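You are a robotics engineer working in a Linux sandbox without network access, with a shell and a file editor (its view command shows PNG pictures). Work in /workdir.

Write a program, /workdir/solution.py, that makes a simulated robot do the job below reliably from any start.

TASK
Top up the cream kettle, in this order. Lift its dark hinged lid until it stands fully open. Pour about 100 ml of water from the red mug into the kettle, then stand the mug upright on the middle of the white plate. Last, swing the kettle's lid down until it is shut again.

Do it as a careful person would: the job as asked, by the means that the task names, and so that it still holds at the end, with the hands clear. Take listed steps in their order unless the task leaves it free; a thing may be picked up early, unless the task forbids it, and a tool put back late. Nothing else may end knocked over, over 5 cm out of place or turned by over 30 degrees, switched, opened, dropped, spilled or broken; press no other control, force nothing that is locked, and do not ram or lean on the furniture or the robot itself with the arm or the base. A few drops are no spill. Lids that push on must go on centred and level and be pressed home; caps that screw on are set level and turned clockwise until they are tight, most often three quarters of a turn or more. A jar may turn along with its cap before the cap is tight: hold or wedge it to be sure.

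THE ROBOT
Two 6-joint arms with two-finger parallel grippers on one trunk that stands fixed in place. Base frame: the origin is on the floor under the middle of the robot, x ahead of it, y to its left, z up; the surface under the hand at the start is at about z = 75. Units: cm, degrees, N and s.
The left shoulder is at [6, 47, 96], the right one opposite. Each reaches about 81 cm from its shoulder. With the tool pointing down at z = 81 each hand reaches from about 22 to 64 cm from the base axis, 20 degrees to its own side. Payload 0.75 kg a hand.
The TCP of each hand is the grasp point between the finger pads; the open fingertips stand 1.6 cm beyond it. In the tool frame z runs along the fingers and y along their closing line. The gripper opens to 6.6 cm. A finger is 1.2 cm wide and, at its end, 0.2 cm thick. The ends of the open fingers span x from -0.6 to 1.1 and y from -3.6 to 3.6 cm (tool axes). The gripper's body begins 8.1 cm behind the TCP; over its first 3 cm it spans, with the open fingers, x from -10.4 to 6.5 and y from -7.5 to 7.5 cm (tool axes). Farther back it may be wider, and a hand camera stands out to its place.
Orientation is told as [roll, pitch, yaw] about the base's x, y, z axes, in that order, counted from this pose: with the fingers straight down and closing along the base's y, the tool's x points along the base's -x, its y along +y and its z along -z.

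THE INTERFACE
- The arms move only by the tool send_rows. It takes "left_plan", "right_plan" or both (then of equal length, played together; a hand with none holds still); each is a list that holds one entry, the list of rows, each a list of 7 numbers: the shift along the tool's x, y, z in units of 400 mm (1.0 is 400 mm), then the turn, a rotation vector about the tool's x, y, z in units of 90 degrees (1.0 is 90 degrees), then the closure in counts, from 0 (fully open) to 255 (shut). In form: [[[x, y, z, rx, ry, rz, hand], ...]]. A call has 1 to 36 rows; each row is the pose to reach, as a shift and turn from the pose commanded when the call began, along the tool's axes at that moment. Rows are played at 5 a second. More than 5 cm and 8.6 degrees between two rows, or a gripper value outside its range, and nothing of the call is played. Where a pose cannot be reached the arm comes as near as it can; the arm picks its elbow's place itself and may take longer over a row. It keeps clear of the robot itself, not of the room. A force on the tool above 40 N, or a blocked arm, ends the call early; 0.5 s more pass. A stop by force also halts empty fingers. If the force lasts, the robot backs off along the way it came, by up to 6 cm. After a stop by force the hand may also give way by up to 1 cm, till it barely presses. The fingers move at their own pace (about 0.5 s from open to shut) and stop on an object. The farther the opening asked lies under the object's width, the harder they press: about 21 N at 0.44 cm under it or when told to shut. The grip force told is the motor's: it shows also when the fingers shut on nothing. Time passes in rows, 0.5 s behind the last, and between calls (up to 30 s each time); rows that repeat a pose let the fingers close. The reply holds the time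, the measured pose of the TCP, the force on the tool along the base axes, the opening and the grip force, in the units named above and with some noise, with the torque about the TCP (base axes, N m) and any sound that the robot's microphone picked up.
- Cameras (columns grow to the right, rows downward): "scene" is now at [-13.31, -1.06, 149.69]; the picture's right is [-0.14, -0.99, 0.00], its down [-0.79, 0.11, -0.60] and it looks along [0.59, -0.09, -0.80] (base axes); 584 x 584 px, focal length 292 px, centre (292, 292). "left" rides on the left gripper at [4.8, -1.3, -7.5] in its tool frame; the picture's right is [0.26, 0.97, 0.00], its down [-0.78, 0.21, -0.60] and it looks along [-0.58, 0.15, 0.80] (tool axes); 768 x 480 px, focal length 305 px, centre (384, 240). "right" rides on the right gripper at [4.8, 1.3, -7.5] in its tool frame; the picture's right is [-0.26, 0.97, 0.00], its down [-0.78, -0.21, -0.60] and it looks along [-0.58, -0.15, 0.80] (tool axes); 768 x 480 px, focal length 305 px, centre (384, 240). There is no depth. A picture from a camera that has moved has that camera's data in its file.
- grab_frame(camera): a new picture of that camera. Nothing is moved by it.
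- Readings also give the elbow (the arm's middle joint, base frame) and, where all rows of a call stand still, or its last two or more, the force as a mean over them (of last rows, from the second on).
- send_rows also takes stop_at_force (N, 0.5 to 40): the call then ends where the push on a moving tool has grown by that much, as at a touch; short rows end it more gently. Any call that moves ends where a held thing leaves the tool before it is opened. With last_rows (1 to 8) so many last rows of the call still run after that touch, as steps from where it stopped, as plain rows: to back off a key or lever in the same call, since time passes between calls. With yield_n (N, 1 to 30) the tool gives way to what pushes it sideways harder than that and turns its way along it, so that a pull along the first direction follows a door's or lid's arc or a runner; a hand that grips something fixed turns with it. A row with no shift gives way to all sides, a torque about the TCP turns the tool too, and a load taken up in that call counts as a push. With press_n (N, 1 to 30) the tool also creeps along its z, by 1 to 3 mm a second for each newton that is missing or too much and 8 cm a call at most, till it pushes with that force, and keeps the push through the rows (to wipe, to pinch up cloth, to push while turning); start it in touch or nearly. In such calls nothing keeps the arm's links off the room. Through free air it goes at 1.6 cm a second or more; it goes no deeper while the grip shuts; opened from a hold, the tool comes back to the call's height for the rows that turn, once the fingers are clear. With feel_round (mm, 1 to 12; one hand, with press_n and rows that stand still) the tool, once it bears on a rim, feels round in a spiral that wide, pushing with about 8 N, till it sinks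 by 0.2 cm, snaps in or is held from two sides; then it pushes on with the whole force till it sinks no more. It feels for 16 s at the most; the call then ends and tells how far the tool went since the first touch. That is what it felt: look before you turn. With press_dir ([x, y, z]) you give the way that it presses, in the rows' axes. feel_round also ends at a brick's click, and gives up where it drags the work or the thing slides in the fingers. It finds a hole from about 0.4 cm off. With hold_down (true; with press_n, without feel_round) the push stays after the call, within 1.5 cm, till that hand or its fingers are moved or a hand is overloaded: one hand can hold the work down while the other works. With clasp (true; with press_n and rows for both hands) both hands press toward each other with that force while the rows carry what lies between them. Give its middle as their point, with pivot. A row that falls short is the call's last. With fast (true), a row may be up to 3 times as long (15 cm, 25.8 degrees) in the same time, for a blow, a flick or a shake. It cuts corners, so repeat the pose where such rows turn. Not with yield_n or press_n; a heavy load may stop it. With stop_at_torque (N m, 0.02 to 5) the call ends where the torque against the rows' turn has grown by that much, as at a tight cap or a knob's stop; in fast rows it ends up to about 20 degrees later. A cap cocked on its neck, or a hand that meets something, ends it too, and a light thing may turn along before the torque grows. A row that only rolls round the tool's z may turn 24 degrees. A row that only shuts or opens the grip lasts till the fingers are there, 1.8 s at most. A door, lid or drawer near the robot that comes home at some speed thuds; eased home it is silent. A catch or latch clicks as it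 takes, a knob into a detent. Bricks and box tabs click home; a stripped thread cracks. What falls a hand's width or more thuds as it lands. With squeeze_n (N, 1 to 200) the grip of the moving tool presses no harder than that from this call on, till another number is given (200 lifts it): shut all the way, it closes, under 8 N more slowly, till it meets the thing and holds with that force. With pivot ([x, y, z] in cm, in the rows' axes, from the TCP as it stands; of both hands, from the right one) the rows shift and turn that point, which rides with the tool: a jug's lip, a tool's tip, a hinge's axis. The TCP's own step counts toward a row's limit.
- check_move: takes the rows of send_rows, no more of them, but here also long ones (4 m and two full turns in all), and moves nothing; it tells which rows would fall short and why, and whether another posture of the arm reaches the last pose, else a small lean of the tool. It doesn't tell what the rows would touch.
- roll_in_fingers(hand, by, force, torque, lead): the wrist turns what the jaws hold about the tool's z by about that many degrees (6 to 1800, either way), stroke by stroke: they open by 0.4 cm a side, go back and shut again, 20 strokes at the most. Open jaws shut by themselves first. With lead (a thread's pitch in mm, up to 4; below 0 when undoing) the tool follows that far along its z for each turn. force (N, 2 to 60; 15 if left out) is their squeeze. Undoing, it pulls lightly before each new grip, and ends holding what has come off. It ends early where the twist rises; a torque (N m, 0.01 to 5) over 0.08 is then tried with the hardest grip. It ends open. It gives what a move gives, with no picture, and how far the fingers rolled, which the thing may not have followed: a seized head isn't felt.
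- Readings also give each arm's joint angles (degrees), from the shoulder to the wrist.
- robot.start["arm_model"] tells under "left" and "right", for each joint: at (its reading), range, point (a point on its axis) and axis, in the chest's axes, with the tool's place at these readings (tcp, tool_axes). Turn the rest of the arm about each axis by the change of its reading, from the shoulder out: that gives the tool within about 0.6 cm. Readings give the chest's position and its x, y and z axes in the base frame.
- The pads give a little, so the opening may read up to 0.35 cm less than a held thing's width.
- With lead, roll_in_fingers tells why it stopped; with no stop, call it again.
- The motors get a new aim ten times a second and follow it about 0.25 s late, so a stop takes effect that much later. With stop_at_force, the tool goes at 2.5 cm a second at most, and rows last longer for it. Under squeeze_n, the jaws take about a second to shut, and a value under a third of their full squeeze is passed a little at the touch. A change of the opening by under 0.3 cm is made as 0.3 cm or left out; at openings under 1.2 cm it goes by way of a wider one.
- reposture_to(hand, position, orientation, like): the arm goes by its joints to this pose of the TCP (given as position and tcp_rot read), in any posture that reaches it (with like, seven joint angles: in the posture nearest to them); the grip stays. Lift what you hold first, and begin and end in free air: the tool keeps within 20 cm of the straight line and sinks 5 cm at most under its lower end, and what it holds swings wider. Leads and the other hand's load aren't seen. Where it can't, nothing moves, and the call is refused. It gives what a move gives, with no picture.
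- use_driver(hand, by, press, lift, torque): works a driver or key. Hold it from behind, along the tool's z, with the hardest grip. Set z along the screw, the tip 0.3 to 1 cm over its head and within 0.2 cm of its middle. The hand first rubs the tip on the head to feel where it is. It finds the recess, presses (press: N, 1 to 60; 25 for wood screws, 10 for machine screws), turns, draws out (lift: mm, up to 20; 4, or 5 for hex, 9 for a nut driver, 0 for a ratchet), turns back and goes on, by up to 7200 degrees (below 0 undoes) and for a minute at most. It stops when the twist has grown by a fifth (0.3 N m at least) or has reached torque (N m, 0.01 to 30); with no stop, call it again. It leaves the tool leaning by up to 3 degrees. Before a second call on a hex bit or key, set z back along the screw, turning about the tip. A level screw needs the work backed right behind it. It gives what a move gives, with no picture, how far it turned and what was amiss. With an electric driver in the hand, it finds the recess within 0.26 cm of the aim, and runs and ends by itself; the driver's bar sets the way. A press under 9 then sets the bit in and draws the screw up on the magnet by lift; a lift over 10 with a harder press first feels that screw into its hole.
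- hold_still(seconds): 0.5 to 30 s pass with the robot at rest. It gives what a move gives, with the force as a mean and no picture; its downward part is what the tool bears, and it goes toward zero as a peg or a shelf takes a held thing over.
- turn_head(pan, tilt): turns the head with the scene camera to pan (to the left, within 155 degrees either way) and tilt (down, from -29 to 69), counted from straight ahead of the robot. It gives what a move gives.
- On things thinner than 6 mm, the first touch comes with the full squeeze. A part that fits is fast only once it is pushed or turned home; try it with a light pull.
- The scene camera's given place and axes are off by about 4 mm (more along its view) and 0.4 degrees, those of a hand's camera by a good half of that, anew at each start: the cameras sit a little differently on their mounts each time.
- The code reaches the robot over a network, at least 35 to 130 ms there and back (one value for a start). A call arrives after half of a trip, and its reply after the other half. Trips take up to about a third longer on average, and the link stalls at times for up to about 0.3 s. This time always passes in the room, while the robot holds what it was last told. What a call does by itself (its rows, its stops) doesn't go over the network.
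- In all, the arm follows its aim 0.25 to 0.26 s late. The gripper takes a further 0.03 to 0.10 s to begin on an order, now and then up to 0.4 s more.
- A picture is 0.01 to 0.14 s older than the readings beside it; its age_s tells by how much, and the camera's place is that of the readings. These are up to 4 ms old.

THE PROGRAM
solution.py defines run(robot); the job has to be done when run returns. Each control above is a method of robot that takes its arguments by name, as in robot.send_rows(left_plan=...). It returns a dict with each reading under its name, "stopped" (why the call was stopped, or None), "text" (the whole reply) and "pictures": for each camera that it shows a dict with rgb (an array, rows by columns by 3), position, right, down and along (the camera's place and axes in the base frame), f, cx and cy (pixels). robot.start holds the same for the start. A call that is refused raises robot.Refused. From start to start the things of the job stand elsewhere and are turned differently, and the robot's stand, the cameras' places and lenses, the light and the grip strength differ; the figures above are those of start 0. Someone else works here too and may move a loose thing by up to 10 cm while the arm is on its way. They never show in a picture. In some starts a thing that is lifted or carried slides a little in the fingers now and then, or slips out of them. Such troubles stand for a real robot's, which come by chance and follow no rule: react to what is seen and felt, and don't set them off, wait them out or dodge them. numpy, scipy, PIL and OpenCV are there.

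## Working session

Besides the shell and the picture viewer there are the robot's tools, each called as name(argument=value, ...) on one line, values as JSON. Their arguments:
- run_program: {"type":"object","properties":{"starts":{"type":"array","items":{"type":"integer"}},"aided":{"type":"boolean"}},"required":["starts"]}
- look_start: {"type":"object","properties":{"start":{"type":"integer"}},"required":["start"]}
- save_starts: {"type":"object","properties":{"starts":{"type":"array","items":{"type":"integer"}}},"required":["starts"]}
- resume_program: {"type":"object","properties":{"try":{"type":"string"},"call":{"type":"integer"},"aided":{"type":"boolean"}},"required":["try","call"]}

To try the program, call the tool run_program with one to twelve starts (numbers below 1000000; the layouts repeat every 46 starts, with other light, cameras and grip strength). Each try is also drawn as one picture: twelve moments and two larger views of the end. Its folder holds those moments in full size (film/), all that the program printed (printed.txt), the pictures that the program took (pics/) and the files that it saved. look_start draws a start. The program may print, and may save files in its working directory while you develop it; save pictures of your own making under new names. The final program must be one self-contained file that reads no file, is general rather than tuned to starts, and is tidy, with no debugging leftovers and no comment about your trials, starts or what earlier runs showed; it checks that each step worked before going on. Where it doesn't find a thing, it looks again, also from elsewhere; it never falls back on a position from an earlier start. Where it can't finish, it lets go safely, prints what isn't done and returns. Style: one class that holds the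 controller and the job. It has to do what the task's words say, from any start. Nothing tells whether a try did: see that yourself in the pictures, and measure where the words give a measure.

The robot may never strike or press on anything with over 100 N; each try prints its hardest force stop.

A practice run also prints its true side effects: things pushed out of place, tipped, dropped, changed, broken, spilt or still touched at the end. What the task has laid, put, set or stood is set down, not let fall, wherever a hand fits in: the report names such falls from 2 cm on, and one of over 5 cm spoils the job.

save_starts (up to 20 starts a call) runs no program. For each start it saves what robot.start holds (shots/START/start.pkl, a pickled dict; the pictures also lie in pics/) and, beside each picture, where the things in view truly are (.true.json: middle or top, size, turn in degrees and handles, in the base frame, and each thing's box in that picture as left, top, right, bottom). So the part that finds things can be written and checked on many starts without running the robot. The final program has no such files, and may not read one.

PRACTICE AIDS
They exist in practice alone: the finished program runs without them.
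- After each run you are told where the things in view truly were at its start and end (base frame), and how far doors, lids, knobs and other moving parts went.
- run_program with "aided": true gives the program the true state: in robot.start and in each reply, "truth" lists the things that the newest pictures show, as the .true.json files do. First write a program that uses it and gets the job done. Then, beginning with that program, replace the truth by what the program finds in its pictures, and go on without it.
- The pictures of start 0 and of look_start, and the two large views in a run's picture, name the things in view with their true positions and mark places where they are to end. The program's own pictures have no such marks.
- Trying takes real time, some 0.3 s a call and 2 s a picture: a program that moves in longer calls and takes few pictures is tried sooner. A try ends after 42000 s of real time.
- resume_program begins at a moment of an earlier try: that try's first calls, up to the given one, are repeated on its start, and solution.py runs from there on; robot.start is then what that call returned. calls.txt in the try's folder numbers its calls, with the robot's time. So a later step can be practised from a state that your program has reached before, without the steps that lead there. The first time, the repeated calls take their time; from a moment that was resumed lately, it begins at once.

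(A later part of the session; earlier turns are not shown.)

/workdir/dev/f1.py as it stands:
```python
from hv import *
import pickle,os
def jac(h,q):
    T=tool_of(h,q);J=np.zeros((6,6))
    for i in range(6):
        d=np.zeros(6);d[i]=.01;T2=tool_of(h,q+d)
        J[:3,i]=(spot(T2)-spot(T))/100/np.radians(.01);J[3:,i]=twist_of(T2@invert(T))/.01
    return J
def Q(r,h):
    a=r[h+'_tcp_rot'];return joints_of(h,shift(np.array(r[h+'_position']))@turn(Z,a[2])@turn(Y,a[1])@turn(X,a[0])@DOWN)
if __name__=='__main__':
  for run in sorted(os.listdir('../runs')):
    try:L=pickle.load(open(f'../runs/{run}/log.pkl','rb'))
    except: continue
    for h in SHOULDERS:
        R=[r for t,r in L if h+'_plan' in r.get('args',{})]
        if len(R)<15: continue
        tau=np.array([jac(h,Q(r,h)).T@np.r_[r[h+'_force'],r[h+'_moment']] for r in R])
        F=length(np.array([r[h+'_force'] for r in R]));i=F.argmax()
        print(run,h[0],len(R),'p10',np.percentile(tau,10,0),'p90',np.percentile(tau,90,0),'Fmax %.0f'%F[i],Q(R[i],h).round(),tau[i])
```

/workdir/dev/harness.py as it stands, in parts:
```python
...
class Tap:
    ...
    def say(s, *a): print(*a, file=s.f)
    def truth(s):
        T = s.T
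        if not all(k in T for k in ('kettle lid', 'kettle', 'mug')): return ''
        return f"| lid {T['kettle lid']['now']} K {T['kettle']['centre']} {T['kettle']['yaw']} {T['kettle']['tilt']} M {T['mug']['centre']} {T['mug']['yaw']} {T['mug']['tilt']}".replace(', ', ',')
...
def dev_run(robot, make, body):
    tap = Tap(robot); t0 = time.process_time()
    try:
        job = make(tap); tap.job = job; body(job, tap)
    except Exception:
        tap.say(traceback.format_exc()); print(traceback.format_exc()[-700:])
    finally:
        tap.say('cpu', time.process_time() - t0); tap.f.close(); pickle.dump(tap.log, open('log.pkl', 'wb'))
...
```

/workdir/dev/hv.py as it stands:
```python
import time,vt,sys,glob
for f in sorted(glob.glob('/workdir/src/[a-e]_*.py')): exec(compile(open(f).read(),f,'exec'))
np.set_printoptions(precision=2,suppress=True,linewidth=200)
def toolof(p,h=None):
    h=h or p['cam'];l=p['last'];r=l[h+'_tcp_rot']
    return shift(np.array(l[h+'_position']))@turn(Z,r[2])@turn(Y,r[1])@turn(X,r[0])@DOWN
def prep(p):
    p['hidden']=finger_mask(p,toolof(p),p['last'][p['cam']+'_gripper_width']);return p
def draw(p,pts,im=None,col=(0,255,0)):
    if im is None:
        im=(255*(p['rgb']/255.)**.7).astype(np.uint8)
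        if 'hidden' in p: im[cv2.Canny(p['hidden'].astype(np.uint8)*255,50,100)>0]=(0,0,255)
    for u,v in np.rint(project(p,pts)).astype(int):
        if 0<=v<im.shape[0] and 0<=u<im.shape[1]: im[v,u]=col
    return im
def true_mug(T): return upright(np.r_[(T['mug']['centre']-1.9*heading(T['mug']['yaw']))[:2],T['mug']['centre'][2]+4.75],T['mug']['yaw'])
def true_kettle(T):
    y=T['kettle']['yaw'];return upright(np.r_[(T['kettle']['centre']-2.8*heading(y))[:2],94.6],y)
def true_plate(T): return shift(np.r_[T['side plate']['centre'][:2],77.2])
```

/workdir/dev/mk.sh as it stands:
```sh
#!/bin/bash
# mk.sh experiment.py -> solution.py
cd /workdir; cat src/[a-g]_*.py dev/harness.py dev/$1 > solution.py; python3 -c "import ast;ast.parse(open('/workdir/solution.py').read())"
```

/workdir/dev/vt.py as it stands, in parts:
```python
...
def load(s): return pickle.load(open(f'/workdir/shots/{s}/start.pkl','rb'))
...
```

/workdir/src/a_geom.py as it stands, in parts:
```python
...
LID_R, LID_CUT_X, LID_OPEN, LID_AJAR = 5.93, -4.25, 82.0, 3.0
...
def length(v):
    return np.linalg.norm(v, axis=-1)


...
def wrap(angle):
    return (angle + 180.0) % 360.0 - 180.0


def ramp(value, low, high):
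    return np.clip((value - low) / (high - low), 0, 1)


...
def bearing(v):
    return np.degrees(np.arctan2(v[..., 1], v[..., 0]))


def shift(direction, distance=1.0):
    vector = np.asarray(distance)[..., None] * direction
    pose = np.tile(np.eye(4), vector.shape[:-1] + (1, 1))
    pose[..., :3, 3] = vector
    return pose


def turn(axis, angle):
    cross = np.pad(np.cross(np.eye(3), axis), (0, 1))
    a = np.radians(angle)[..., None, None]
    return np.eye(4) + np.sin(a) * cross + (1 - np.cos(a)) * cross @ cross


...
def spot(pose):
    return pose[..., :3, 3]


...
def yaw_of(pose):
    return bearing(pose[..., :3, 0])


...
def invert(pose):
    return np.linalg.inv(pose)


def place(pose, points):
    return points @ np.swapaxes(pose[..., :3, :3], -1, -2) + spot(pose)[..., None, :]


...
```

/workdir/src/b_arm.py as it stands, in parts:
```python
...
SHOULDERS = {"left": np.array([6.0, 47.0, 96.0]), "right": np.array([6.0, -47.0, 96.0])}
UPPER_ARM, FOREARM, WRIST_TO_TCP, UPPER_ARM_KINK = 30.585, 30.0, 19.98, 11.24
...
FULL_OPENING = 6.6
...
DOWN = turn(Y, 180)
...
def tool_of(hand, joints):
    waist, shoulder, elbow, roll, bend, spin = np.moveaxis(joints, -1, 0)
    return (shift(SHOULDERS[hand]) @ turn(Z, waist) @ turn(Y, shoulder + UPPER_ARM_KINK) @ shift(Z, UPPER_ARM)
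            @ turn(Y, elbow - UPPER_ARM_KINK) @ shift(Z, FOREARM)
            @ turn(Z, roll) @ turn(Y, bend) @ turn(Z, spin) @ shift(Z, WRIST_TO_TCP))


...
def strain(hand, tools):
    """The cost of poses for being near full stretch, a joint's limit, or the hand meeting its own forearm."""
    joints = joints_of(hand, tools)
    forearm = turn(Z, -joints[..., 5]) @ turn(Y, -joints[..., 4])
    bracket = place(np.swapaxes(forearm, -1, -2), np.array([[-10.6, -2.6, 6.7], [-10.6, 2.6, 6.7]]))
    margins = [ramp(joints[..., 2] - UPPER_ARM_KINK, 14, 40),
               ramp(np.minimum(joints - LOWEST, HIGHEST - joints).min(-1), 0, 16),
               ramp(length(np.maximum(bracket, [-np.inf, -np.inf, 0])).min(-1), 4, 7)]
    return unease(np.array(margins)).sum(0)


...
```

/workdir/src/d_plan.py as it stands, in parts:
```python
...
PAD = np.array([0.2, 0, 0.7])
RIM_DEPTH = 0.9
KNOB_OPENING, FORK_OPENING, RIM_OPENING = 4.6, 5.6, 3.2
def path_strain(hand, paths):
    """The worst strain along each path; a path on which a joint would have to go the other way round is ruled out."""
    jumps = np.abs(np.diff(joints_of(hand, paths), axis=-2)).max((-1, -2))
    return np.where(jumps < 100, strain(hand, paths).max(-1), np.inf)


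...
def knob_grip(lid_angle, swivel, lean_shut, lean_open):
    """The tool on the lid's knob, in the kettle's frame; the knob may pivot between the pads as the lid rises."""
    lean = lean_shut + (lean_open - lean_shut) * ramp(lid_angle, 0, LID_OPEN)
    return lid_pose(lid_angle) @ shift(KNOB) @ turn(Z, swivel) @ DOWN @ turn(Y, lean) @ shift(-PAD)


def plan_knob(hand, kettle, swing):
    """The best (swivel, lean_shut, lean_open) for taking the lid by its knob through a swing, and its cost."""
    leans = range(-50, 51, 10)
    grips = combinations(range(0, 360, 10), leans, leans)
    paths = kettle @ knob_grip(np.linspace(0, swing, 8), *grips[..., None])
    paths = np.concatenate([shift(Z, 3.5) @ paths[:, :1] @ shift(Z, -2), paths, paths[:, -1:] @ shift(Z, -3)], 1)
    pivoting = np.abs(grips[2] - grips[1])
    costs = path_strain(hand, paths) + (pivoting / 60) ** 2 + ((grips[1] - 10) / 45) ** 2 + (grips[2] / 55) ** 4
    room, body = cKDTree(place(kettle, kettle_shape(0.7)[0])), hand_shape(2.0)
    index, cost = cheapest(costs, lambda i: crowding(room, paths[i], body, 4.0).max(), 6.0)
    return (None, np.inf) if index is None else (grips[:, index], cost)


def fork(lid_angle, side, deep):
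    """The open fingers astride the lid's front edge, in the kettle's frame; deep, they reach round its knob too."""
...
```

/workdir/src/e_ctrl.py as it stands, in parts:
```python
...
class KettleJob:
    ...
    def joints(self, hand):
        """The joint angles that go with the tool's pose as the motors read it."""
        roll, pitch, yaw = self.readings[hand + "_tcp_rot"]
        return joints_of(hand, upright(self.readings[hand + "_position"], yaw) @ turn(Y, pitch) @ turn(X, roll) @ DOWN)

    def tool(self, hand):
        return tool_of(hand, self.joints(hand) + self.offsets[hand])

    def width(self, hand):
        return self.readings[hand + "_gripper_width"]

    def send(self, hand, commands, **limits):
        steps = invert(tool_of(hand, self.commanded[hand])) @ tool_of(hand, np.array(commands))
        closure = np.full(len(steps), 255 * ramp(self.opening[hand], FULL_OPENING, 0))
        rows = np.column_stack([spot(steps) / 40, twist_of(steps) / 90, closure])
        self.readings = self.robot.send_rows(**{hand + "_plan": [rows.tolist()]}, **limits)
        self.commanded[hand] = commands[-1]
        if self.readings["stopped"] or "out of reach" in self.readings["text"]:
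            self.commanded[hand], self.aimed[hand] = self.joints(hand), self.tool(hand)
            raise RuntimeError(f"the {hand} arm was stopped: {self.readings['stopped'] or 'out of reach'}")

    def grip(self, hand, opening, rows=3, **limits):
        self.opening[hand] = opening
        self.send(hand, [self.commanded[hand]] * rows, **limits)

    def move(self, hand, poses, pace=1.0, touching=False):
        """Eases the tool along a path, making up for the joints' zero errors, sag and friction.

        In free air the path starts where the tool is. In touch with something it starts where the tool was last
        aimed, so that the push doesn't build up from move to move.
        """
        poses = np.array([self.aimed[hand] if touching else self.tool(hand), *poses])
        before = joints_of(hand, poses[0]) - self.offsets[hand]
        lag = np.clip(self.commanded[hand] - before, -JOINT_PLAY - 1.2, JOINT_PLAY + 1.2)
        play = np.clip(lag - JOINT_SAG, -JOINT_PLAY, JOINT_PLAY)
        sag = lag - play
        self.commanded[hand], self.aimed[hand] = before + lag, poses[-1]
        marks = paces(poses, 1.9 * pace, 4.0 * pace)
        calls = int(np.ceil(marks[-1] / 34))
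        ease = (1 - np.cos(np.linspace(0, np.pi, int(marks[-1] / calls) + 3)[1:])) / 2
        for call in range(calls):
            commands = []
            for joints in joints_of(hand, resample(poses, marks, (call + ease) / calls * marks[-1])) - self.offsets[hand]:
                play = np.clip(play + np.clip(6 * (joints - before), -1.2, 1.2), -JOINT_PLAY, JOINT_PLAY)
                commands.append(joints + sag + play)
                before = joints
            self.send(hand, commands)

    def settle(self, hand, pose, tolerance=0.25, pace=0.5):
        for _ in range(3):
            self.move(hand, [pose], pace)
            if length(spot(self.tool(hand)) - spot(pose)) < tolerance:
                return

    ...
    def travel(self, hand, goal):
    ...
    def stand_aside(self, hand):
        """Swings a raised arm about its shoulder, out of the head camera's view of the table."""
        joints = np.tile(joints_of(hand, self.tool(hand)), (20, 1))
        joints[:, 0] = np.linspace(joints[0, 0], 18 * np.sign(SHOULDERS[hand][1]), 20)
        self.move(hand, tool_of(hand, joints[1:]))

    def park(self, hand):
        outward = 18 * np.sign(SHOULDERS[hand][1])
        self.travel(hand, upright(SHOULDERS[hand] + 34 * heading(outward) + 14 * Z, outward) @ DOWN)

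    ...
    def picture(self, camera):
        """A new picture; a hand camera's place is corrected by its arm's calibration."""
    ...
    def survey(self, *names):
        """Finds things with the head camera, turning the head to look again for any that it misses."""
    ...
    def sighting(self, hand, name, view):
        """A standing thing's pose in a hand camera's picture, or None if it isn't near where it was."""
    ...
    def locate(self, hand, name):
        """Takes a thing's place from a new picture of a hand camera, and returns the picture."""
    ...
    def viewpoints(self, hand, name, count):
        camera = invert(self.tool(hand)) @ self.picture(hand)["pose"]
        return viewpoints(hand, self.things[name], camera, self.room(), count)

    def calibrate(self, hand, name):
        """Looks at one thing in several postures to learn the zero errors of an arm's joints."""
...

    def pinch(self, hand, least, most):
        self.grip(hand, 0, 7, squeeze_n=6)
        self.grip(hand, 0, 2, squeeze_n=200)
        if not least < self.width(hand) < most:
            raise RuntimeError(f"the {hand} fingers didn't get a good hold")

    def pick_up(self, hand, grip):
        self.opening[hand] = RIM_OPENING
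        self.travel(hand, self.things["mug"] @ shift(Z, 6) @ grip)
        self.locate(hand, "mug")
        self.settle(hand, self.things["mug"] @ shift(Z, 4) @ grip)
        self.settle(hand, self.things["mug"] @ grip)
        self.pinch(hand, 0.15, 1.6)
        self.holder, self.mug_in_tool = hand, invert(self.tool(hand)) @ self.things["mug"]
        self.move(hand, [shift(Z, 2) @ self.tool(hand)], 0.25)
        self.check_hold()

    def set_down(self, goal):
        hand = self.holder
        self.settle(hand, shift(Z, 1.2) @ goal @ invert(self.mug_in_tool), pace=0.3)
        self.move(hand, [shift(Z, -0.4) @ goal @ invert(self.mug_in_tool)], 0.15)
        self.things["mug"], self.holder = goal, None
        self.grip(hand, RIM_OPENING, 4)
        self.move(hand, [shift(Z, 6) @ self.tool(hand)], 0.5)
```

```bash
cd /workdir/dev; python3 - <<'E'
import pickle,os
for run in sorted(os.listdir('../runs')):
    if not '009'<=run<'012':continue
    L=pickle.load(open(f'../runs/{run}/log.pkl','rb'));o=[];last=None
    for t,r in L:
        for h in ('left','right'):
            if h+'_plan' in r.get('args',{}) and r[h+'_grip_force']>2:
                v=(r[h+'_gripper_width'],round(r[h+'_grip_force']))
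                if last is None or abs(v[0]-last[0])>.15 or abs(v[1]-last[1])>4:o.append(v);last=v
    print(run,o)
E
```

```text
009_start10 [(0.0, 12)]
009_start20 [(1.12, 6), (1.04, 26), (1.12, 6), (1.08, 30), (1.16, 7), (1.12, 30), (1.4, 7), (1.4, 28), (1.48, 8), (1.4, 27)]
010_start12 []
010_start20 []
010_start27 []
010_start32 []
011_start13 [(0.94, 21), (0.92, 33), (0.72, 28), (0.55, 23), (0.53, 8), (0.49, 34), (0.81, 8), (0.0, 15)]
011_start20 [(1.28, 7), (1.24, 27), (0.76, 18), (0.52, 30), (0.6, 24), (0.8, 22), (0.52, 30)]
```

```bash
cd /workdir
python3 - <<'E'
p='src/b_arm.py';s=open(p).read()
s=s.replace("ramp(joints[..., 2] - UPPER_ARM_KINK, 14, 40)","ramp(joints[..., 2], 39, 58)")
open(p,'w').write(s)
p='src/d_plan.py';s=open(p).read()
s=s.replace("RIM_DEPTH = 0.9","RIM_DEPTH = 1.7\nBACK = shift(Z, -4.5)")
s=s.replace("paths = np.concatenate([shift(Z, 3.5) @ paths[:, :1] @ shift(Z, -2), paths, paths[:, -1:] @ shift(Z, -3)], 1)","paths = np.concatenate([paths[:, :1] @ BACK, paths, paths[:, -1:] @ BACK], 1)")
open(p,'w').write(s)
p='src/e_ctrl.py';s=open(p).read()
a=s.index("    def grip(");b=s.index("    def move(")
s=s[:a]+'''    def grip(self, hand, opening):
        openings = np.r_[np.linspace(min(self.width(hand), FULL_OPENING), opening, 6)[1:], opening, opening]
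        self.opening[hand] = opening
        self.send(hand, [self.commanded[hand]] * len(openings), openings)

    def pinch(self, hand, least, most):
        self.grip(hand, 0)
        if not least < self.width(hand) < most:
            raise RuntimeError(f"the {hand} fingers didn't get a good hold")

'''+s[b:]
a=s.rindex("    def pinch");b=s.index("    def pick_up")
s=s[:a]+s[b:]
s=s.replace("def send(self, hand, commands, **limits):","def send(self, hand, commands, openings=None, **limits):")
s=s.replace("closure = np.full(len(steps), 255 * ramp(self.opening[hand], FULL_OPENING, 0))","closure = 255 * ramp(np.full(len(steps), self.opening[hand]) if openings is None else openings, FULL_OPENING, 0)")
open(p,'w').write(s)
E
cat > dev/t5.py <<'E'
from hv import *
for s in range(36):
    T=vt.truth(s);k=true_kettle(T);t=time.time()
    o=f"{s:2d} {length((spot(k)-SHOULDERS['left'])[:2]):.0f} {wrap(yaw_of(k)-bearing(spot(k)-SHOULDERS['left'])):4.0f}"
    for sw in (88,14):
        g,c=plan_knob('left',k,sw);o+=f' | {c:.1f} {g}'
    o+=' fork '+' '.join('%.1f'%path_strain('left',k@fork(np.linspace(3,88,8),side,deep)) for side in (-1,1) for deep in (0,1))
    print(o)
E
cd dev; python3 t5.py
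```

```text
 0 49   99 | 0.0 [160.  10.  10.] | 0.0 [150.  10.  10.] fork inf inf 0.7 0.2
 1 53   12 | inf None | 0.2 [150.  20.  30.] fork 0.0 0.0 0.0 0.0
 2 57  148 | 0.2 [10. 20.  0.] | 0.1 [50. 20. 20.] fork inf inf inf inf
 3 59 -176 | 0.4 [30. 30. 20.] | 0.2 [340.  30.  20.] fork inf inf inf inf
 4 59  107 | 0.3 [40. 30. 10.] | 0.2 [50. 30. 20.] fork inf inf inf inf
 5 60  145 | 0.4 [10. 30.  0.] | 0.2 [10. 30. 20.] fork inf inf inf inf
 6 51  120 | 0.0 [30. 10. 10.] | 0.0 [30. 10. 10.] fork inf inf inf inf
 7 55  140 | 0.2 [20. 20.  0.] | 0.1 [70. 20. 20.] fork inf inf inf inf
 8 56 -106 | 0.1 [320.  20.  10.] | 0.1 [260.  20.  20.] fork inf inf inf inf
 9 52  141 | 0.0 [20. 10.  0.] | 0.0 [20. 10. 10.] fork inf inf inf inf
10 63 -146 | 0.8 [340.  30.   0.] | 0.6 [310.  40.  30.] fork inf inf inf inf
11 50   22 | inf None | 0.1 [120.  20.  20.] fork 0.0 0.0 0.0 0.0
12 47  142 | 0.0 [320.  10.  10.] | 0.0 [340.  10.  10.] fork inf inf inf inf
13 52  137 | 0.0 [20. 10.  0.] | 0.0 [20. 10. 10.] fork inf inf inf inf
14 52  108 | 0.0 [30. 10. 10.] | 0.0 [100.  10.  10.] fork inf inf inf inf
15 49  131 | 0.0 [330.  10.  10.] | 0.0 [120.  10.  10.] fork inf inf inf inf
16 56  -75 | 1.0 [280.  20.  50.] | 0.1 [280.  20.  20.] fork inf inf inf inf
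17 53  117 | 0.0 [40. 10. 10.] | 0.0 [40. 10. 10.] fork inf inf inf inf
18 61  152 | 0.4 [10. 30.  0.] | 0.2 [10. 30. 20.] fork inf inf inf inf
19 52 -116 | 0.0 [320.  10.  10.] | 0.0 [340.  10.  10.] fork inf inf inf inf
20 58  107 | 0.2 [50. 20. 10.] | 0.1 [50. 20. 20.] fork inf inf inf inf
21 66  135 | 1.2 [30. 50. 20.] | 1.0 [30. 50. 30.] fork inf inf inf inf
22 55  112 | 0.1 [40. 20. 10.] | 0.1 [90. 20. 20.] fork inf inf inf inf
23 50  124 | 0.0 [30. 10. 10.] | 0.0 [100.  10.  10.] fork inf inf inf inf
24 55  -96 | 0.2 [230.  20.  30.] | 0.1 [240.  20.  20.] fork inf inf inf inf
25 52  -37 | inf None | 0.1 [190.  20.  20.] fork 0.0 0.0 12.9 12.9
26 57  -73 | 1.0 [280.  20.  50.] | 0.1 [270.  20.  20.] fork 903.3 inf inf inf
27 48   30 | inf None | 0.0 [110.  10.  10.] fork 3.3 3.3 0.0 0.0
28 50    1 | inf None | 0.1 [150.  20.  20.] fork 0.3 0.3 0.3 0.3
29 55 -127 | 0.1 [330.  20.  10.] | 0.1 [330.  20.  20.] fork inf inf inf inf
30 54  125 | 0.1 [30. 20. 10.] | 0.1 [10. 20. 20.] fork inf inf inf inf
31 53   62 | 1.4 [270. -10. -50.] | 0.1 [100.  20.  20.] fork inf inf 0.0 0.0
32 42 -160 | 0.0 [110.  10.  10.] | 0.0 [140.  10.  10.] fork inf inf inf inf
33 53  -39 | inf None | 0.1 [240.  20.  20.] fork 0.0 0.0 14.7 14.7
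34 54 -159 | 0.1 [30. 20. 10.] | 0.1 [320.  20.  20.] fork inf inf inf inf
35 56   20 | inf None | 0.3 [140.  30.  30.] fork 0.0 0.0 0.0 0.0
```

```bash
cd /workdir; cat > src/f_lid.py <<'E'
    # ------------------------------------------------------------ the lid

    def take_knob(self, hand, grip):
        hold = knob_grip(self.lid_angle, *grip)
        self.opening[hand] = KNOB_OPENING
        self.travel(hand, self.things["kettle"] @ hold @ BACK)
        if self.lid_angle < LID_OPEN:
            self.locate(hand, "kettle")
        self.settle(hand, self.things["kettle"] @ hold)
        self.pinch(hand, 1.5, 2.9)

    def swing_by_knob(self, hand, grip, angle, pace):
        self.move(hand, self.things["kettle"] @ knob_grip(np.linspace(self.lid_angle, angle, 20)[1:], *grip), pace, touching=True)
        self.lid_angle = angle

    def let_go(self, hand, opening):
        self.grip(hand, opening)
        self.move(hand, [self.tool(hand) @ BACK], 0.5)

    def swing_by_fork(self, hand, side, start, end):
        path = self.things["kettle"] @ fork(np.linspace(start, end, 20), side, start > end)
        self.opening[hand] = FORK_OPENING
        self.travel(hand, path[0] @ shift(Z, -7))
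        self.settle(hand, path[0] @ shift(Z, -3))
        self.settle(hand, path[0], pace=0.3)
        for part in np.array_split(path[1:], 4):
            self.move(hand, part, 0.3, touching=True)
        self.move(hand, [self.tool(hand) @ shift(Z, -7)], 0.4)

E
cat > dev/e10.py <<'E'
def body(j, tap):
    h = 'left'
    j.stand_aside('left'); j.stand_aside('right'); j.survey('kettle', 'mug', 'plate')
    j.calibrate(h, 'kettle')
    g, c = plan_knob(h, j.things['kettle'], 88); tap.say('== knob', g, c)
    if g is not None:
        j.take_knob(h, g)
        for a in (5, 10, 15, 22, 50, 82, 88): j.swing_by_knob(h, g, a, .5)
        j.lid_angle = 82; j.let_go(h, KNOB_OPENING)
    else:
        g2, c = plan_knob(h, j.things['kettle'], 16); tap.say('== short', g2, c)
        side = min((-1, 1), key=lambda s: path_strain(h, j.things['kettle'] @ fork(np.linspace(3, 88, 8), s, 0)))
        j.take_knob(h, g2)
        for a in (5, 10, 16, 3): j.swing_by_knob(h, g2, a, .5)
        j.let_go(h, KNOB_OPENING); j.locate(h, 'kettle')
        j.swing_by_fork(h, side, 3, 85); j.lid_angle = 82
    j.park(h); j.picture('scene')
    for p in j.viewpoints(h, 'kettle', 3):
        j.travel(h, p); j.sighting(h, 'kettle', j.picture(h))
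    if g is not None:
        j.take_knob(h, g)
        for a in (70, 40, 8): j.swing_by_knob(h, g, a, .5)
    else:
        j.swing_by_fork(h, side, 82, 3); j.lid_angle = 3; g = g2
        j.take_knob(h, g)
    for a in (3, 0, -3, -6, -9): j.swing_by_knob(h, g, a, .5)
    j.lid_angle = 0; j.let_go(h, KNOB_OPENING); j.picture(h); j.park(h); j.picture('scene')
def run(robot): dev_run(robot, Dev, body)
E
python3 - <<'E'
p='src/e_ctrl.py';s=open(p).read()
s=s.replace("self.grip(hand, RIM_OPENING, 4)","self.grip(hand, RIM_OPENING)").rstrip()+"\n\n"
open(p,'w').write(s)
E
dev/mk.sh e10.py
```

```text
(no output)
```

run_program(starts=[21,1], aided=true)

```text
start 21: the program ran to its end; ended at 102 s after 42 calls; force stops 0; side effects: none; picture: runs/013_start21/film.png
truly, at the start (base frame, cm): kettle lid middle [57.3, 4.8, 94.9], turned to -0.0 degrees (shut 0.0, open 82.0); mug middle [36.6, -2.3, 79.7], turned 167.0 degrees; kettle middle [57.1, 7.6, 84.8], turned 96.0 degrees; side plate middle [31.7, -43.3, 76.1], turned 74.0 degrees; teaspoon middle [35.0, 60.0, 75.7], turned -90.0 degrees
truly, at the end (base frame, cm): kettle lid middle [56.9, 10.5, 100.6], turned to 82.0 degrees (shut 0.0, open 82.0); mug middle [36.6, -2.3, 79.7], turned 167.0 degrees; kettle middle [57.4, 8.4, 84.8], turned 104.0 degrees; side plate middle [31.7, -43.3, 76.1], turned 74.0 degrees; teaspoon middle [35.0, 60.0, 75.7], turned -90.0 degrees; dial middle [55.0, 69.5, 79.8], turned to 0.0 degrees (shut 0.0, open 355.0); kitchen timer middle [55.0, 69.5, 76.7], turned -75.0 degrees; lid middle [57.0, 32.0, 85.3], turned -80.0 degrees; kitchen scale tare button middle [60.8, 44.9, 76.9], slid to -0.0 (shut 0.0, open 0.2)
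truly, parts that move: kettle lid turns from 0 (shut) to 82 (open) degrees: -0 at the start, -0 to 82 on the way, 82 at the end; dial turns from 0 (shut) to 355 (open) degrees: 0 at the start, 0 to 0 on the way, 0 at the end; kettle switch turns from 0 (shut) to 14 (open) degrees: -0 at the start, -0 to -0 on the way, -0 at the end; kitchen scale tare button slides from 0 (shut) to 2 (open) mm: -0 at the start, -0 to -0 on the way, -0 at the end
Traceback (most recent call last):
  File "solution.py", line 926, in dev_run
    job = make(tap); tap.job = job; body(job, tap)
                                    ~~~~^^^^^^^^^^
  File "solution.py", line 968, in body
    for p in j.viewpoints(h, 'kettle', 3):
             ~~~~~~~~~~~~^^^^^^^^^^^^^^^^
  File "solution.py", line 795, in viewpoints
    return viewpoints(hand, self.things[name], camera, self.room(), count)
  File "solution.py", line 610, in viewpoints
    raise RuntimeError(f"the {hand} hand can't get a look")
RuntimeError: the left hand can't get a look

start 1: the program ran to its end; ended at 211 s after 87 calls; force stops 0; side effects: none; picture: runs/013_start1/film.png
truly, at the start (base frame, cm): kettle lid middle [44.7, 11.1, 94.9], turned to -0.0 degrees (shut 0.0, open 82.0); mug middle [33.0, -14.5, 79.7], turned -7.0 degrees; kettle middle [47.1, 9.6, 84.8], turned -31.0 degrees; side plate middle [33.6, -40.1, 76.1], turned -79.0 degrees; kettle switch middle [44.3, 0.1, 77.2], turned to -0.0 degrees (shut 0.0, open 14.0)
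truly, at the end (base frame, cm): kettle lid middle [44.5, 11.3, 94.9], turned to -0.0 degrees (shut 0.0, open 82.0); mug middle [33.0, -14.5, 79.7], turned -7.0 degrees; kettle middle [46.9, 9.9, 84.8], turned -31.0 degrees; side plate middle [33.6, -40.1, 76.1], turned -79.0 degrees; teaspoon middle [35.0, 60.0, 75.7], turned -90.0 degrees; dial middle [55.0, 69.5, 79.8], turned to 0.0 degrees (shut 0.0, open 355.0); kitchen timer middle [55.0, 69.5, 76.7], turned -75.0 degrees; lid middle [57.0, 32.0, 85.3], turned -80.0 degrees; choc spread jar middle [57.0, 32.0, 80.5], turned -80.0 degrees
truly, parts that move: kettle lid turns from 0 (shut) to 82 (open) degrees: -0 at the start, -0 to 9 on the way, -0 at the end; kettle switch turns from 0 (shut) to 14 (open) degrees: -0 at the start, -0 to -0 on the way, 0 at the end; dial turns from 0 (shut) to 355 (open) degrees: 0 at the start, 0 to 0 on the way, 0 at the end; kitchen scale tare button slides from 0 (shut) to 2 (open) mm: -0 at the start, -0 to -0 on the way, -0 at the end
```

```bash
cd /workdir; cat > dev/lg.sh <<'E'
#!/bin/bash
# lg.sh RUN FROM_REGEX [K|M] : compact log
f=/workdir/runs/$1/dev.txt
if [ "$3" = M ]; then c='s/\| lid.*M \[/M [/'; else c='s/ M \[[^]]*\] [-0-9.]+ [0-9]+//'; fi
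sed -n "/$2/,\$p" $f | grep -v PIC | sed -E "$c; s/ t [0-9.]+ \[[^]]*\] e \[[^]]*\]//; s/body>//; s/>move//; s/ +/ /g; s/\[ /[/g" | cut -c1-200
E
chmod +x dev/lg.sh; dev/lg.sh 013_start21 CAL | head -24; dev/lg.sh 013_start1 CAL | grep -v travel
```

```text
 CAL left [-1.57 0.2 0.24 1.99 -2.56 0.2 ] [-0.29 0.22 -0. ]
== knob [30. 50. 20.] 1.174352694932064
20 take_knob>travel l F [18 -12 2] w 4.61 | lid -0.0 K [57.1,7.6,84.8] 96.0 0 
21 take_knob>travel l F [13 -8 0] w 4.61 | lid -0.0 K [57.1,7.6,84.8] 96.0 0 
22 take_knob>travel l F [-16 10 -4] w 4.61 | lid -0.0 K [57.1,7.6,84.8] 96.0 0 
23 take_knob>travel l F [-18 10 -4] w 4.61 | lid -0.0 K [57.1,7.6,84.8] 96.0 0 
24 take_knob>travel l F [5 -2 7] w 4.61 | lid -0.0 K [57.1,7.6,84.8] 96.0 0 
 sight kettle [0.03 -0.74 0.05] [-0.1 0.1 -2.8] share 0.93
26 take_knob>settle l F [-20 13 -1] w 4.61 | lid -0.0 K [57.1,7.6,84.8] 96.0 0 
27 take_knob>settle l F [13 -8 -1] w 4.61 | lid -0.0 K [57.1,7.6,84.8] 96.0 0 
28 take_knob>settle l F [22 -15 -2] w 4.61 | lid -0.0 K [57.1,7.6,84.8] 96.0 0 
29 take_knob>pinch>grip l F [20 -10 0] w 2.27 | lid -0.0 K [57.1,7.6,84.8] 95.0 0 
30 swing_by_knob l F [26 -18 -1] w 2.27 | lid 0.1 K [57.0,7.6,84.8] 94.0 0 
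31 swing_by_knob l F [26 -17 -2] w 2.27 | lid 0.1 K [57.0,7.6,84.8] 94.0 1 
32 swing_by_knob l F [26 -17 -7] w 2.27 | lid 0.1 K [57.0,7.8,84.9] 94.0 2 
33 swing_by_knob l F [25 -16 -10] w 2.26 | lid 0.1 K [56.9,8.1,85.0] 93.0 3 
34 swing_by_knob l F [13 -9 1] w 2.22 | lid 37.4 K [57.1,8.2,84.9] 101.0 2 
35 swing_by_knob l F [-3 -1 9] w 2.21 | lid 73.5 K [57.4,8.3,84.8] 104.0 0 
36 swing_by_knob l F [4 -2 9] w 2.21 | lid 78.7 K [57.4,8.3,84.8] 104.0 0 
37 let_go>grip l F [5 -2 5] w 4.64 | lid 82.0 K [57.4,8.4,84.8] 104.0 0 
38 let_go l F [18 -5 -8] w 4.64 | lid 82.0 K [57.4,8.4,84.8] 104.0 0 
39 park>travel l F [2 -1 -6] w 4.64 | lid 82.0 K [57.4,8.4,84.8] 104.0 0 
40 park>travel l F [-1 -2 -8] w 4.64 | lid 82.0 K [57.4,8.4,84.8] 104.0 0 
Traceback (most recent call last):
== knob None inf
== short [140. 30. 20.] 0.24279378643265445
 sight kettle [-0.53 0.08 0.13] [-0.1 -0.2 1.4] share 0.86
24 take_knob>settle l F [-10 9 0] w 4.6 | lid -0.0 K [47.1,9.6,84.8] -31.0 0 
25 take_knob>settle l F [-8 6 1] w 4.6 | lid -0.0 K [47.1,9.6,84.8] -31.0 0 
26 take_knob>settle l F [14 -12 1] w 4.6 | lid -0.0 K [47.1,9.6,84.8] -31.0 0 
27 take_knob>pinch>grip l F [16 -9 1] w 2.27 | lid 0.0 K [47.1,9.8,84.8] -30.0 0 
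28 swing_by_knob l F [-16 11 -3] w 2.27 | lid 0.1 K [46.9,9.7,84.8] -30.0 0 
29 swing_by_knob l F [-19 13 -11] w 2.27 | lid 0.2 K [47.0,9.7,84.8] -30.0 1 
30 swing_by_knob l F [-22 14 -9] w 2.27 | lid 9.0 K [47.0,9.7,84.8] -30.0 0 
31 swing_by_knob l F [14 -7 4] w 2.27 | lid 2.5 K [46.9,9.7,84.8] -30.0 0 
32 let_go>grip l F [15 -9 0] w 4.58 | lid 2.8 K [46.9,9.7,84.8] -30.0 0 
33 let_go l F [-1 0 -10] w 4.58 | lid 2.8 K [46.9,9.7,84.8] -30.0 0 
 sight kettle [-0.47 0.15 0.14] [-0.1 -0.2 1.3] share 0.81
37 swing_by_fork>settle l F [-9 9 0] w 5.58 | lid 2.8 K [46.9,9.7,84.8] -30.0 0 
38 swing_by_fork>settle l F [-8 11 -4] w 5.58 | lid 2.8 K [46.9,9.7,84.8] -30.0 0 
39 swing_by_fork>settle l F [-14 12 5] w 5.6 | lid -0.0 K [47.2,9.5,84.9] -30.0 2 {'heard': 'click'}
40 swing_by_fork>settle l F [-16 10 8] w 5.55 | lid -0.0 K [47.2,9.4,85.0] -30.0 2 
41 swing_by_fork>settle l F [-10 6 17] w 5.53 | lid -0.0 K [47.2,9.5,84.9] -30.0 2 
42 swing_by_fork l F [1 -2 -7] w 5.6 | lid 0.0 K [46.9,9.8,84.8] -31.0 0 
43 swing_by_fork l F [-11 12 -5] w 5.58 | lid -0.0 K [46.9,9.8,84.8] -31.0 0 
44 swing_by_fork l F [-10 11 -3] w 5.58 | lid -0.0 K [46.9,9.8,84.8] -31.0 0 
45 swing_by_fork l F [-12 12 -4] w 5.58 | lid -0.0 K [46.9,9.8,84.8] -31.0 0 
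46 swing_by_fork l F [11 -13 3] w 5.58 | lid -0.0 K [46.9,9.8,84.8] -31.0 0 
 sight kettle None share 0.16
 sight kettle None share 0.24
 sight kettle None share 0.19
62 swing_by_fork>settle l F [-10 9 -2] w 5.58 | lid -0.0 K [46.9,9.8,84.8] -31.0 0 
63 swing_by_fork>settle l F [8 -8 5] w 5.58 | lid -0.0 K [46.9,9.8,84.8] -31.0 0 
64 swing_by_fork>settle l F [8 -9 2] w 5.58 | lid -0.0 K [46.9,9.8,84.8] -31.0 0 
65 swing_by_fork>settle l F [-14 14 -4] w 5.58 | lid -0.0 K [46.9,9.8,84.8] -31.0 0 
66 swing_by_fork l F [15 -15 4] w 5.58 | lid -0.0 K [46.9,9.8,84.8] -31.0 0 
67 swing_by_fork l F [13 -14 3] w 5.58 | lid -0.0 K [46.9,9.8,84.8] -31.0 0 
68 swing_by_fork l F [9 -10 3] w 5.58 | lid -0.0 K [46.9,9.8,84.8] -31.0 0 
69 swing_by_fork l F [-4 0 21] w 5.47 | lid -0.0 K [46.9,9.8,84.8] -31.0 0 
70 swing_by_fork l F [10 -11 -1] w 5.58 | lid -0.0 K [46.9,9.8,84.8] -31.0 0 
 sight kettle [-0.5 0.16 0.03] [-0.2 -0.1 -0.9] share 0.64
74 take_knob>settle l F [3 -2 7] w 4.58 | lid -0.0 K [46.9,9.8,84.8] -31.0 0 
75 take_knob>settle l F [-7 5 -2] w 4.58 | lid -0.0 K [46.9,9.8,84.8] -31.0 0 
76 take_knob>settle l F [-3 3 -3] w 4.58 | lid -0.0 K [46.9,9.8,84.8] -31.0 0 
77 take_knob>pinch>grip l F [-10 6 -1] w 2.3 | lid 0.1 K [46.9,9.9,84.8] -31.0 0 
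78 swing_by_knob l F [-10 6 -1] w 2.3 | lid 0.1 K [46.9,9.9,84.8] -31.0 0 
79 swing_by_knob l F [18 -12 2] w 2.3 | lid -0.0 K [46.9,9.9,84.8] -31.0 0 
80 swing_by_knob l F [16 -9 4] w 2.3 | lid -0.0 K [46.9,9.9,84.8] -31.0 0 
81 swing_by_knob l F [14 -7 7] w 2.3 | lid -0.0 K [46.9,9.9,84.8] -31.0 0 
82 swing_by_knob l F [13 -6 7] w 2.27 | lid -0.0 K [46.9,9.9,84.8] -31.0 0 
83 let_go>grip l F [-4 2 -1] w 4.58 | lid -0.0 K [46.9,9.9,84.8] -31.0 0 
84 let_go l F [13 -10 0] w 4.58 | lid -0.0 K [46.9,9.9,84.8] -31.0 0 
cpu 6.369686218
```

```bash
cd /workdir/dev; cat > k2.py <<'E'
from f1 import *
run=sys.argv[1];L=pickle.load(open(f'../runs/{run}/log.pkl','rb'));h='left'
for i in range(int(sys.argv[2]),int(sys.argv[3])+1):
    t,r=L[i]
    if h+'_position' not in r: continue
    j=r['job'];T=invert(j['things']['kettle'])@tool_of(h,Q(r,h)+j['offsets'][h]);A=invert(j['things']['kettle'])@j['aimed'][h];w=r[h+'_gripper_width']/2
    tips=np.array([[.2,w,1.6],[.2,-w,1.6]]);a=place(T,tips);k=a[:,2].argmin()
    print(i,t[-22:],'low tip',a[k],'aim',place(A,tips)[k],'other',a[1-k],'pad',place(T,PAD[None])[0],'err',spot(T)-spot(A))
E
python3 k2.py 013_start1 26 45;python3 k2.py 013_start1 68 70; python3 k2.py 013_start21 28 37; ls ../runs/013_start1/film
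```

```text
26 take_knob>settle>move low tip [0.14 1.37 1.68] aim [0.22 1.47 1.82] other [-2.8  -2.17  1.72] pad [-1.68 -0.1   2.48] err [-0.08 -0.1  -0.12]
27 take_knob>pinch>grip low tip [-0.56  0.85  1.67] aim [-0.53  0.58  1.82] other [-1.99 -0.92  1.69] pad [-1.62  0.26  2.46] err [-0.02  0.25 -0.14]
28 ody>swing_by_knob>move low tip [-0.69  0.8   1.63] aim [-0.38  0.59  2.36] other [-2.14 -0.93  1.77] pad [-1.68  0.21  2.51] err [-0.3   0.21 -0.72]
29 ody>swing_by_knob>move low tip [-0.54  0.82  1.71] aim [-0.18  0.59  2.89] other [-1.96 -0.92  1.99] pad [-1.42  0.22  2.69] err [-0.31  0.22 -1.15]
30 ody>swing_by_knob>move low tip [-0.27  0.75  2.76] aim [0.11 0.6  3.5 ] other [-1.64 -1.    3.19] pad [-1.03  0.15  3.83] err [-0.34  0.15 -0.71]
31 ody>swing_by_knob>move low tip [-0.47  0.73  2.08] aim [-0.44  0.58  2.15] other [-1.92 -1.02  2.19] pad [-1.49  0.15  2.94] err [-0.01  0.15 -0.05]
32 body>let_go>grip low tip [0.32 1.23 2.09] aim [0.3  1.47 2.11] other [-2.62 -2.27  2.28] pad [-1.45 -0.22  2.98] err [ 0.02 -0.22 -0.01]
33 body>let_go>move low tip [-1.33  2.98  5.9 ] aim [-1.16  2.7   6.07] other [-4.25 -0.54  6.12] pad [-3.08  1.52  6.8 ] err [-0.15  0.27 -0.16]
35 ng_by_fork>travel>move low tip [-4.25  2.03 10.32] aim [-4.3   1.92  9.98] other [ 0.11  3.59 13.44] pad [-2.61  2.86 12.61] err [0.03 0.1  0.36]
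36 ng_by_fork>travel>move low tip [-8.08 -0.12  4.64] aim [-8.01 -0.    4.27] other [-4.17 -0.06  8.61] pad [-6.77 -0.08  7.25] err [-0.1  -0.08  0.37]
37 ng_by_fork>settle>move low tip [-5.26  0.15  1.21] aim [-5.18 -0.    1.44] other [-1.31  0.2   5.15] pad [-3.92  0.17  3.82] err [-0.08  0.17 -0.23]
38 ng_by_fork>settle>move low tip [-5.21 -0.02  1.45] aim [-5.18 -0.    1.44] other [-1.24  0.02  5.37] pad [-3.86  0.    4.05] err [-0.01  0.    0.  ]
39 ng_by_fork>settle>move low tip [-3.13 -0.21 -0.2 ] aim [-3.06 -0.   -0.69] other [ 0.79 -0.19  3.8 ] pad [-1.81 -0.2   2.43] err [-0.1  -0.2   0.49]
40 ng_by_fork>settle>move low tip [-2.91 -0.32 -0.15] aim [-3.05 -0.   -0.67] other [ 0.96 -0.29  3.83] pad [-1.62 -0.3   2.47] err [ 0.09 -0.29  0.53]
41 ng_by_fork>settle>move low tip [-2.99 -0.22 -0.2 ] aim [-3.04 -0.   -0.66] other [ 0.89 -0.15  3.74] pad [-1.69 -0.18  2.4 ] err [ 0.02 -0.18  0.46]
42 ody>swing_by_fork>move low tip [-2.33  0.35  1.96] aim [-2.28 -0.    3.05] other [1.63 0.39 5.92] pad [-0.98  0.36  4.58] err [ 0.04  0.35 -1.11]
43 ody>swing_by_fork>move low tip [-0.23  0.38  5.61] aim [-0.09 -0.    6.01] other [3.56 0.42 9.7 ] pad [1.01 0.4  8.26] err [-0.08  0.4  -0.42]
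44 ody>swing_by_fork>move low tip [2.44 0.42 7.56] aim [ 2.42 -0.    7.78] other [ 5.89  0.49 11.94] pad [ 3.45  0.44 10.31] err [ 0.04  0.44 -0.23]
45 ody>swing_by_fork>move low tip [4.77 0.41 8.01] aim [ 4.79 -0.    8.45] other [ 8.01  0.48 12.55] pad [ 5.66  0.44 10.8 ] err [ 0.    0.43 -0.44]
68 ody>swing_by_fork>move low tip [-2.52 -0.23  2.5 ] aim [-2.43 -0.    1.98] other [ 1.51 -0.2   6.35] pad [-1.13 -0.21  5.08] err [-0.12 -0.2   0.53]
69 ody>swing_by_fork>move low tip [-2.88 -0.16  0.75] aim [-3.02 -0.   -0.64] other [ 0.86 -0.13  4.74] pad [-1.67 -0.14  3.36] err [ 0.04 -0.14  1.41]
70 ody>swing_by_fork>move low tip [-8.25 -0.17  4.5 ] aim [-8.02 -0.12  5.5 ] other [-4.33 -0.15  8.47] pad [-6.93 -0.16  7.11] err [-0.15 -0.06 -1.02]
28 take_knob>settle>move low tip [-1.11 -2.35  1.66] aim [-1.04 -2.34  2.02] other [-3.4   1.65  1.69] pad [-1.66 -0.01  2.26] err [-0.06 -0.01 -0.34]
29 take_knob>pinch>grip low tip [-1.43 -1.56  1.78] aim [-1.63 -1.33  2.02] other [-2.58  0.4   1.79] pad [-1.41 -0.23  2.37] err [ 0.19 -0.23 -0.23]
30 ody>swing_by_knob>move low tip [-1.44 -1.4   1.78] aim [-1.44 -1.32  2.64] other [-2.55  0.58  1.85] pad [-1.37 -0.07  2.37] err [-0.   -0.08 -0.86]
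31 ody>swing_by_knob>move low tip [-1.3  -1.34  1.88] aim [-1.19 -1.31  3.24] other [-2.41  0.64  2.06] pad [-1.2  -0.03  2.5 ] err [-0.12 -0.03 -1.34]
32 ody>swing_by_knob>move low tip [-0.9  -1.37  2.09] aim [-0.9  -1.3   3.81] other [-2.    0.6   2.37] pad [-0.76 -0.08  2.72] err [-0.02 -0.08 -1.7 ]
33 ody>swing_by_knob>move low tip [-0.37 -1.22  2.32] aim [-0.41 -1.28  4.57] other [-1.41  0.74  2.75] pad [-0.17  0.04  2.98] err [ 0.03  0.04 -2.2 ]
34 ody>swing_by_knob>move low tip [ 2.28 -1.37  6.35] aim [ 2.31 -1.2   6.84] other [1.56 0.52 7.26] pad [ 2.77 -0.19  6.98] err [-0.03 -0.18 -0.46]
35 ody>swing_by_knob>move low tip [ 6.34 -1.39  7.8 ] aim [ 6.25 -1.11  7.55] other [6.17 0.53 8.88] pad [ 7.13 -0.27  8.18] err [ 0.07 -0.26  0.23]
36 ody>swing_by_knob>move low tip [ 7.06 -1.3   7.81] aim [ 7.01 -1.11  7.46] other [7.01 0.64 8.87] pad [ 7.88 -0.17  8.09] err [ 0.03 -0.17  0.3 ]
37 body>let_go>grip low tip [ 7.45 -2.66  6.35] aim [ 7.03 -2.16  6.85] other [7.29 1.35 8.69] pad [ 8.22 -0.48  7.28] err [ 0.37 -0.47 -0.5 ]
00_0s.png
01_14s.png
02_31s.png
03_56s.png
04_72s.png
05_93s.png
06_106s.png
07_126s.png
08_147s.png
09_177s.png
10_199s.png
11_211s.png
```

```bash
cd /workdir; cat > dev/e11.py <<'E'
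def body(j, tap):
    h = 'left'
    j.stand_aside('left'); j.stand_aside('right'); j.survey('kettle', 'mug', 'plate')
    j.calibrate(h, 'kettle')
    def P(x, z, s): return j.things['kettle'] @ shift(np.array([x, 0, z])) @ turn(Z, 90 * s) @ DOWN @ shift(np.array([-.25, 0, -1.6]))
    s = min((-1, 1), key=lambda s: strain(h, P(-5, 0, s)))
    j.travel(h, P(-4, 7, s)); j.locate(h, 'kettle'); j.grip(h, 0)
    for x in (-3.8, -4.6, -5.2, -5.8, -6.4, -7.2, -8.0):
        j.settle(h, P(x, 2.5, s)); o = f'== x {x}'
        for z in np.arange(.5, -2.6, -.5):
            j.move(h, [P(x, z, s)], .3, touching=z < .4)
            t = place(invert(j.things['kettle']) @ j.tool(h), np.array([[.25, 0, 1.6]]))[0]
            o += ' | %.2f %.2f F%.0f' % (t[0], t[2], j.readings[h + '_force'][2])
            if t[2] - z > .8: break
        tap.say(o, tap.truth()); j.picture(h); j.move(h, [P(x, 2.5, s)], .5, touching=True)
def run(robot): dev_run(robot, Dev, body)
E
dev/mk.sh e11.py
```

```text
(no output)
```

run_program(starts=[12], aided=true)

```text
start 12: the program ran to its end; ended at 130 s after 80 calls; force stops 0; side effects: none; picture: runs/014_start12/film.png
truly, at the start (base frame, cm): kettle lid middle [39.2, 13.7, 94.9], turned to -0.0 degrees (shut 0.0, open 82.0); mug middle [27.4, -14.4, 79.7], turned -121.0 degrees; kettle middle [38.9, 16.5, 84.8], turned 97.0 degrees; side plate middle [31.2, -34.2, 76.1], turned 93.0 degrees
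truly, at the end (base frame, cm): kettle lid middle [39.0, 13.7, 94.9], turned to -0.0 degrees (shut 0.0, open 82.0); mug middle [27.4, -14.4, 79.7], turned -121.0 degrees; kettle middle [38.8, 16.5, 84.8], turned 96.0 degrees; side plate middle [31.2, -34.2, 76.1], turned 93.0 degrees; mug middle [68.9, 11.3, 79.8], turned -20.0 degrees; lid middle [52.0, 37.0, 85.3], turned -80.0 degrees; choc spread jar middle [52.0, 37.0, 80.5], turned -80.0 degrees; salt drum lid middle [76.5, 25.5, 92.8], turned -65.0 degrees; checked tea towel middle [62.9, -20.7, 75.2], its own corners [[57.0, -39.5, 75.1], [56.9, -39.4, 75.3], [82.4, -23.5, 75.3], [82.5, -23.6, 75.1]], 51% lying open; steel mixing bowl middle [72.6, -13.5, 80.2], turned -90.0 degrees; baking tray middle [65.0, -66.5, 75.9], turned 0.0 degrees; salt drum middle [76.5, 25.5, 84.0], turned -65.0 degrees; wooden spoon middle [63.0, -47.5, 75.8], turned 2.0 degrees
truly, parts that move: kettle lid turns from 0 (shut) to 82 (open) degrees: -0 at the start, -0 to -0 on the way, -0 at the end; dial turns from 0 (shut) to 355 (open) degrees: 0 at the start, 0 to 0 on the way, 0 at the end; kettle switch turns from 0 (shut) to 14 (open) degrees: -0 at the start, -0 to -0 on the way, -0 at the end
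```

```bash
cd /workdir; grep -E "==|sight|Err" runs/014_start12/dev.txt | tail -10 | sed 's/ M \[.*//'
```

```text
     sight kettle [-0.   -0.35 -0.03] [-1.4 -1.8  0.4] share 0.85
     sight kettle [-0.4  -0.73  0.01] [-0.4 -0.1 -1.2] share 0.80
     sight kettle [-0.43 -0.59  0.07] [ 0.2  0.  -4.9] share 0.83
== x -3.8 | -3.86 0.60 F4 | -3.88 0.49 F6 | -3.87 0.48 F17 | lid -0.0 K [38.9,16.5,84.8] 97.0 0
== x -4.6 | -4.68 0.51 F7 | -4.73 -0.11 F7 | -4.80 -0.31 F11 | -4.99 -0.65 F13 | -5.14 -0.94 F17 | -5.18 -1.05 F23 | lid -0.0 K [38.9,16.5,84.8] 97.0 0
== x -5.2 | -5.32 0.50 F6 | -5.32 -0.41 F6 | -5.24 -0.95 F9 | -5.20 -1.12 F19 | -5.19 -1.14 F21 | -5.20 -1.15 F24 | lid -0.0 K [38.8,16.5,84.8] 96.0 0
== x -5.8 | -5.94 0.44 F7 | -5.81 -0.29 F16 | -5.82 -0.29 F20 | -5.82 -0.29 F19 | -5.83 -0.29 F25 | lid -0.0 K [38.8,16.5,84.8] 96.0 0
== x -6.4 | -6.57 0.66 F7 | -6.40 -0.10 F6 | -6.37 -0.48 F6 | -6.46 -1.12 F8 | -6.47 -1.14 F18 | -6.52 -1.27 F21 | -6.53 -1.27 F23 | lid -0.0 K [38.8,16.5,84.8] 96.0 0
== x -7.2 | -7.40 0.45 F6 | -7.30 -0.16 F11 | -7.30 -0.16 F14 | -7.30 -0.16 F17 | lid -0.0 K [38.8,16.5,84.8] 96.0 0
== x -8.0 | -8.07 -0.17 F6 | -8.10 -0.17 F7 | -8.10 -0.18 F10 | -8.10 -0.18 F14 | lid -0.0 K [38.8,16.5,84.8] 96.0 0
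```

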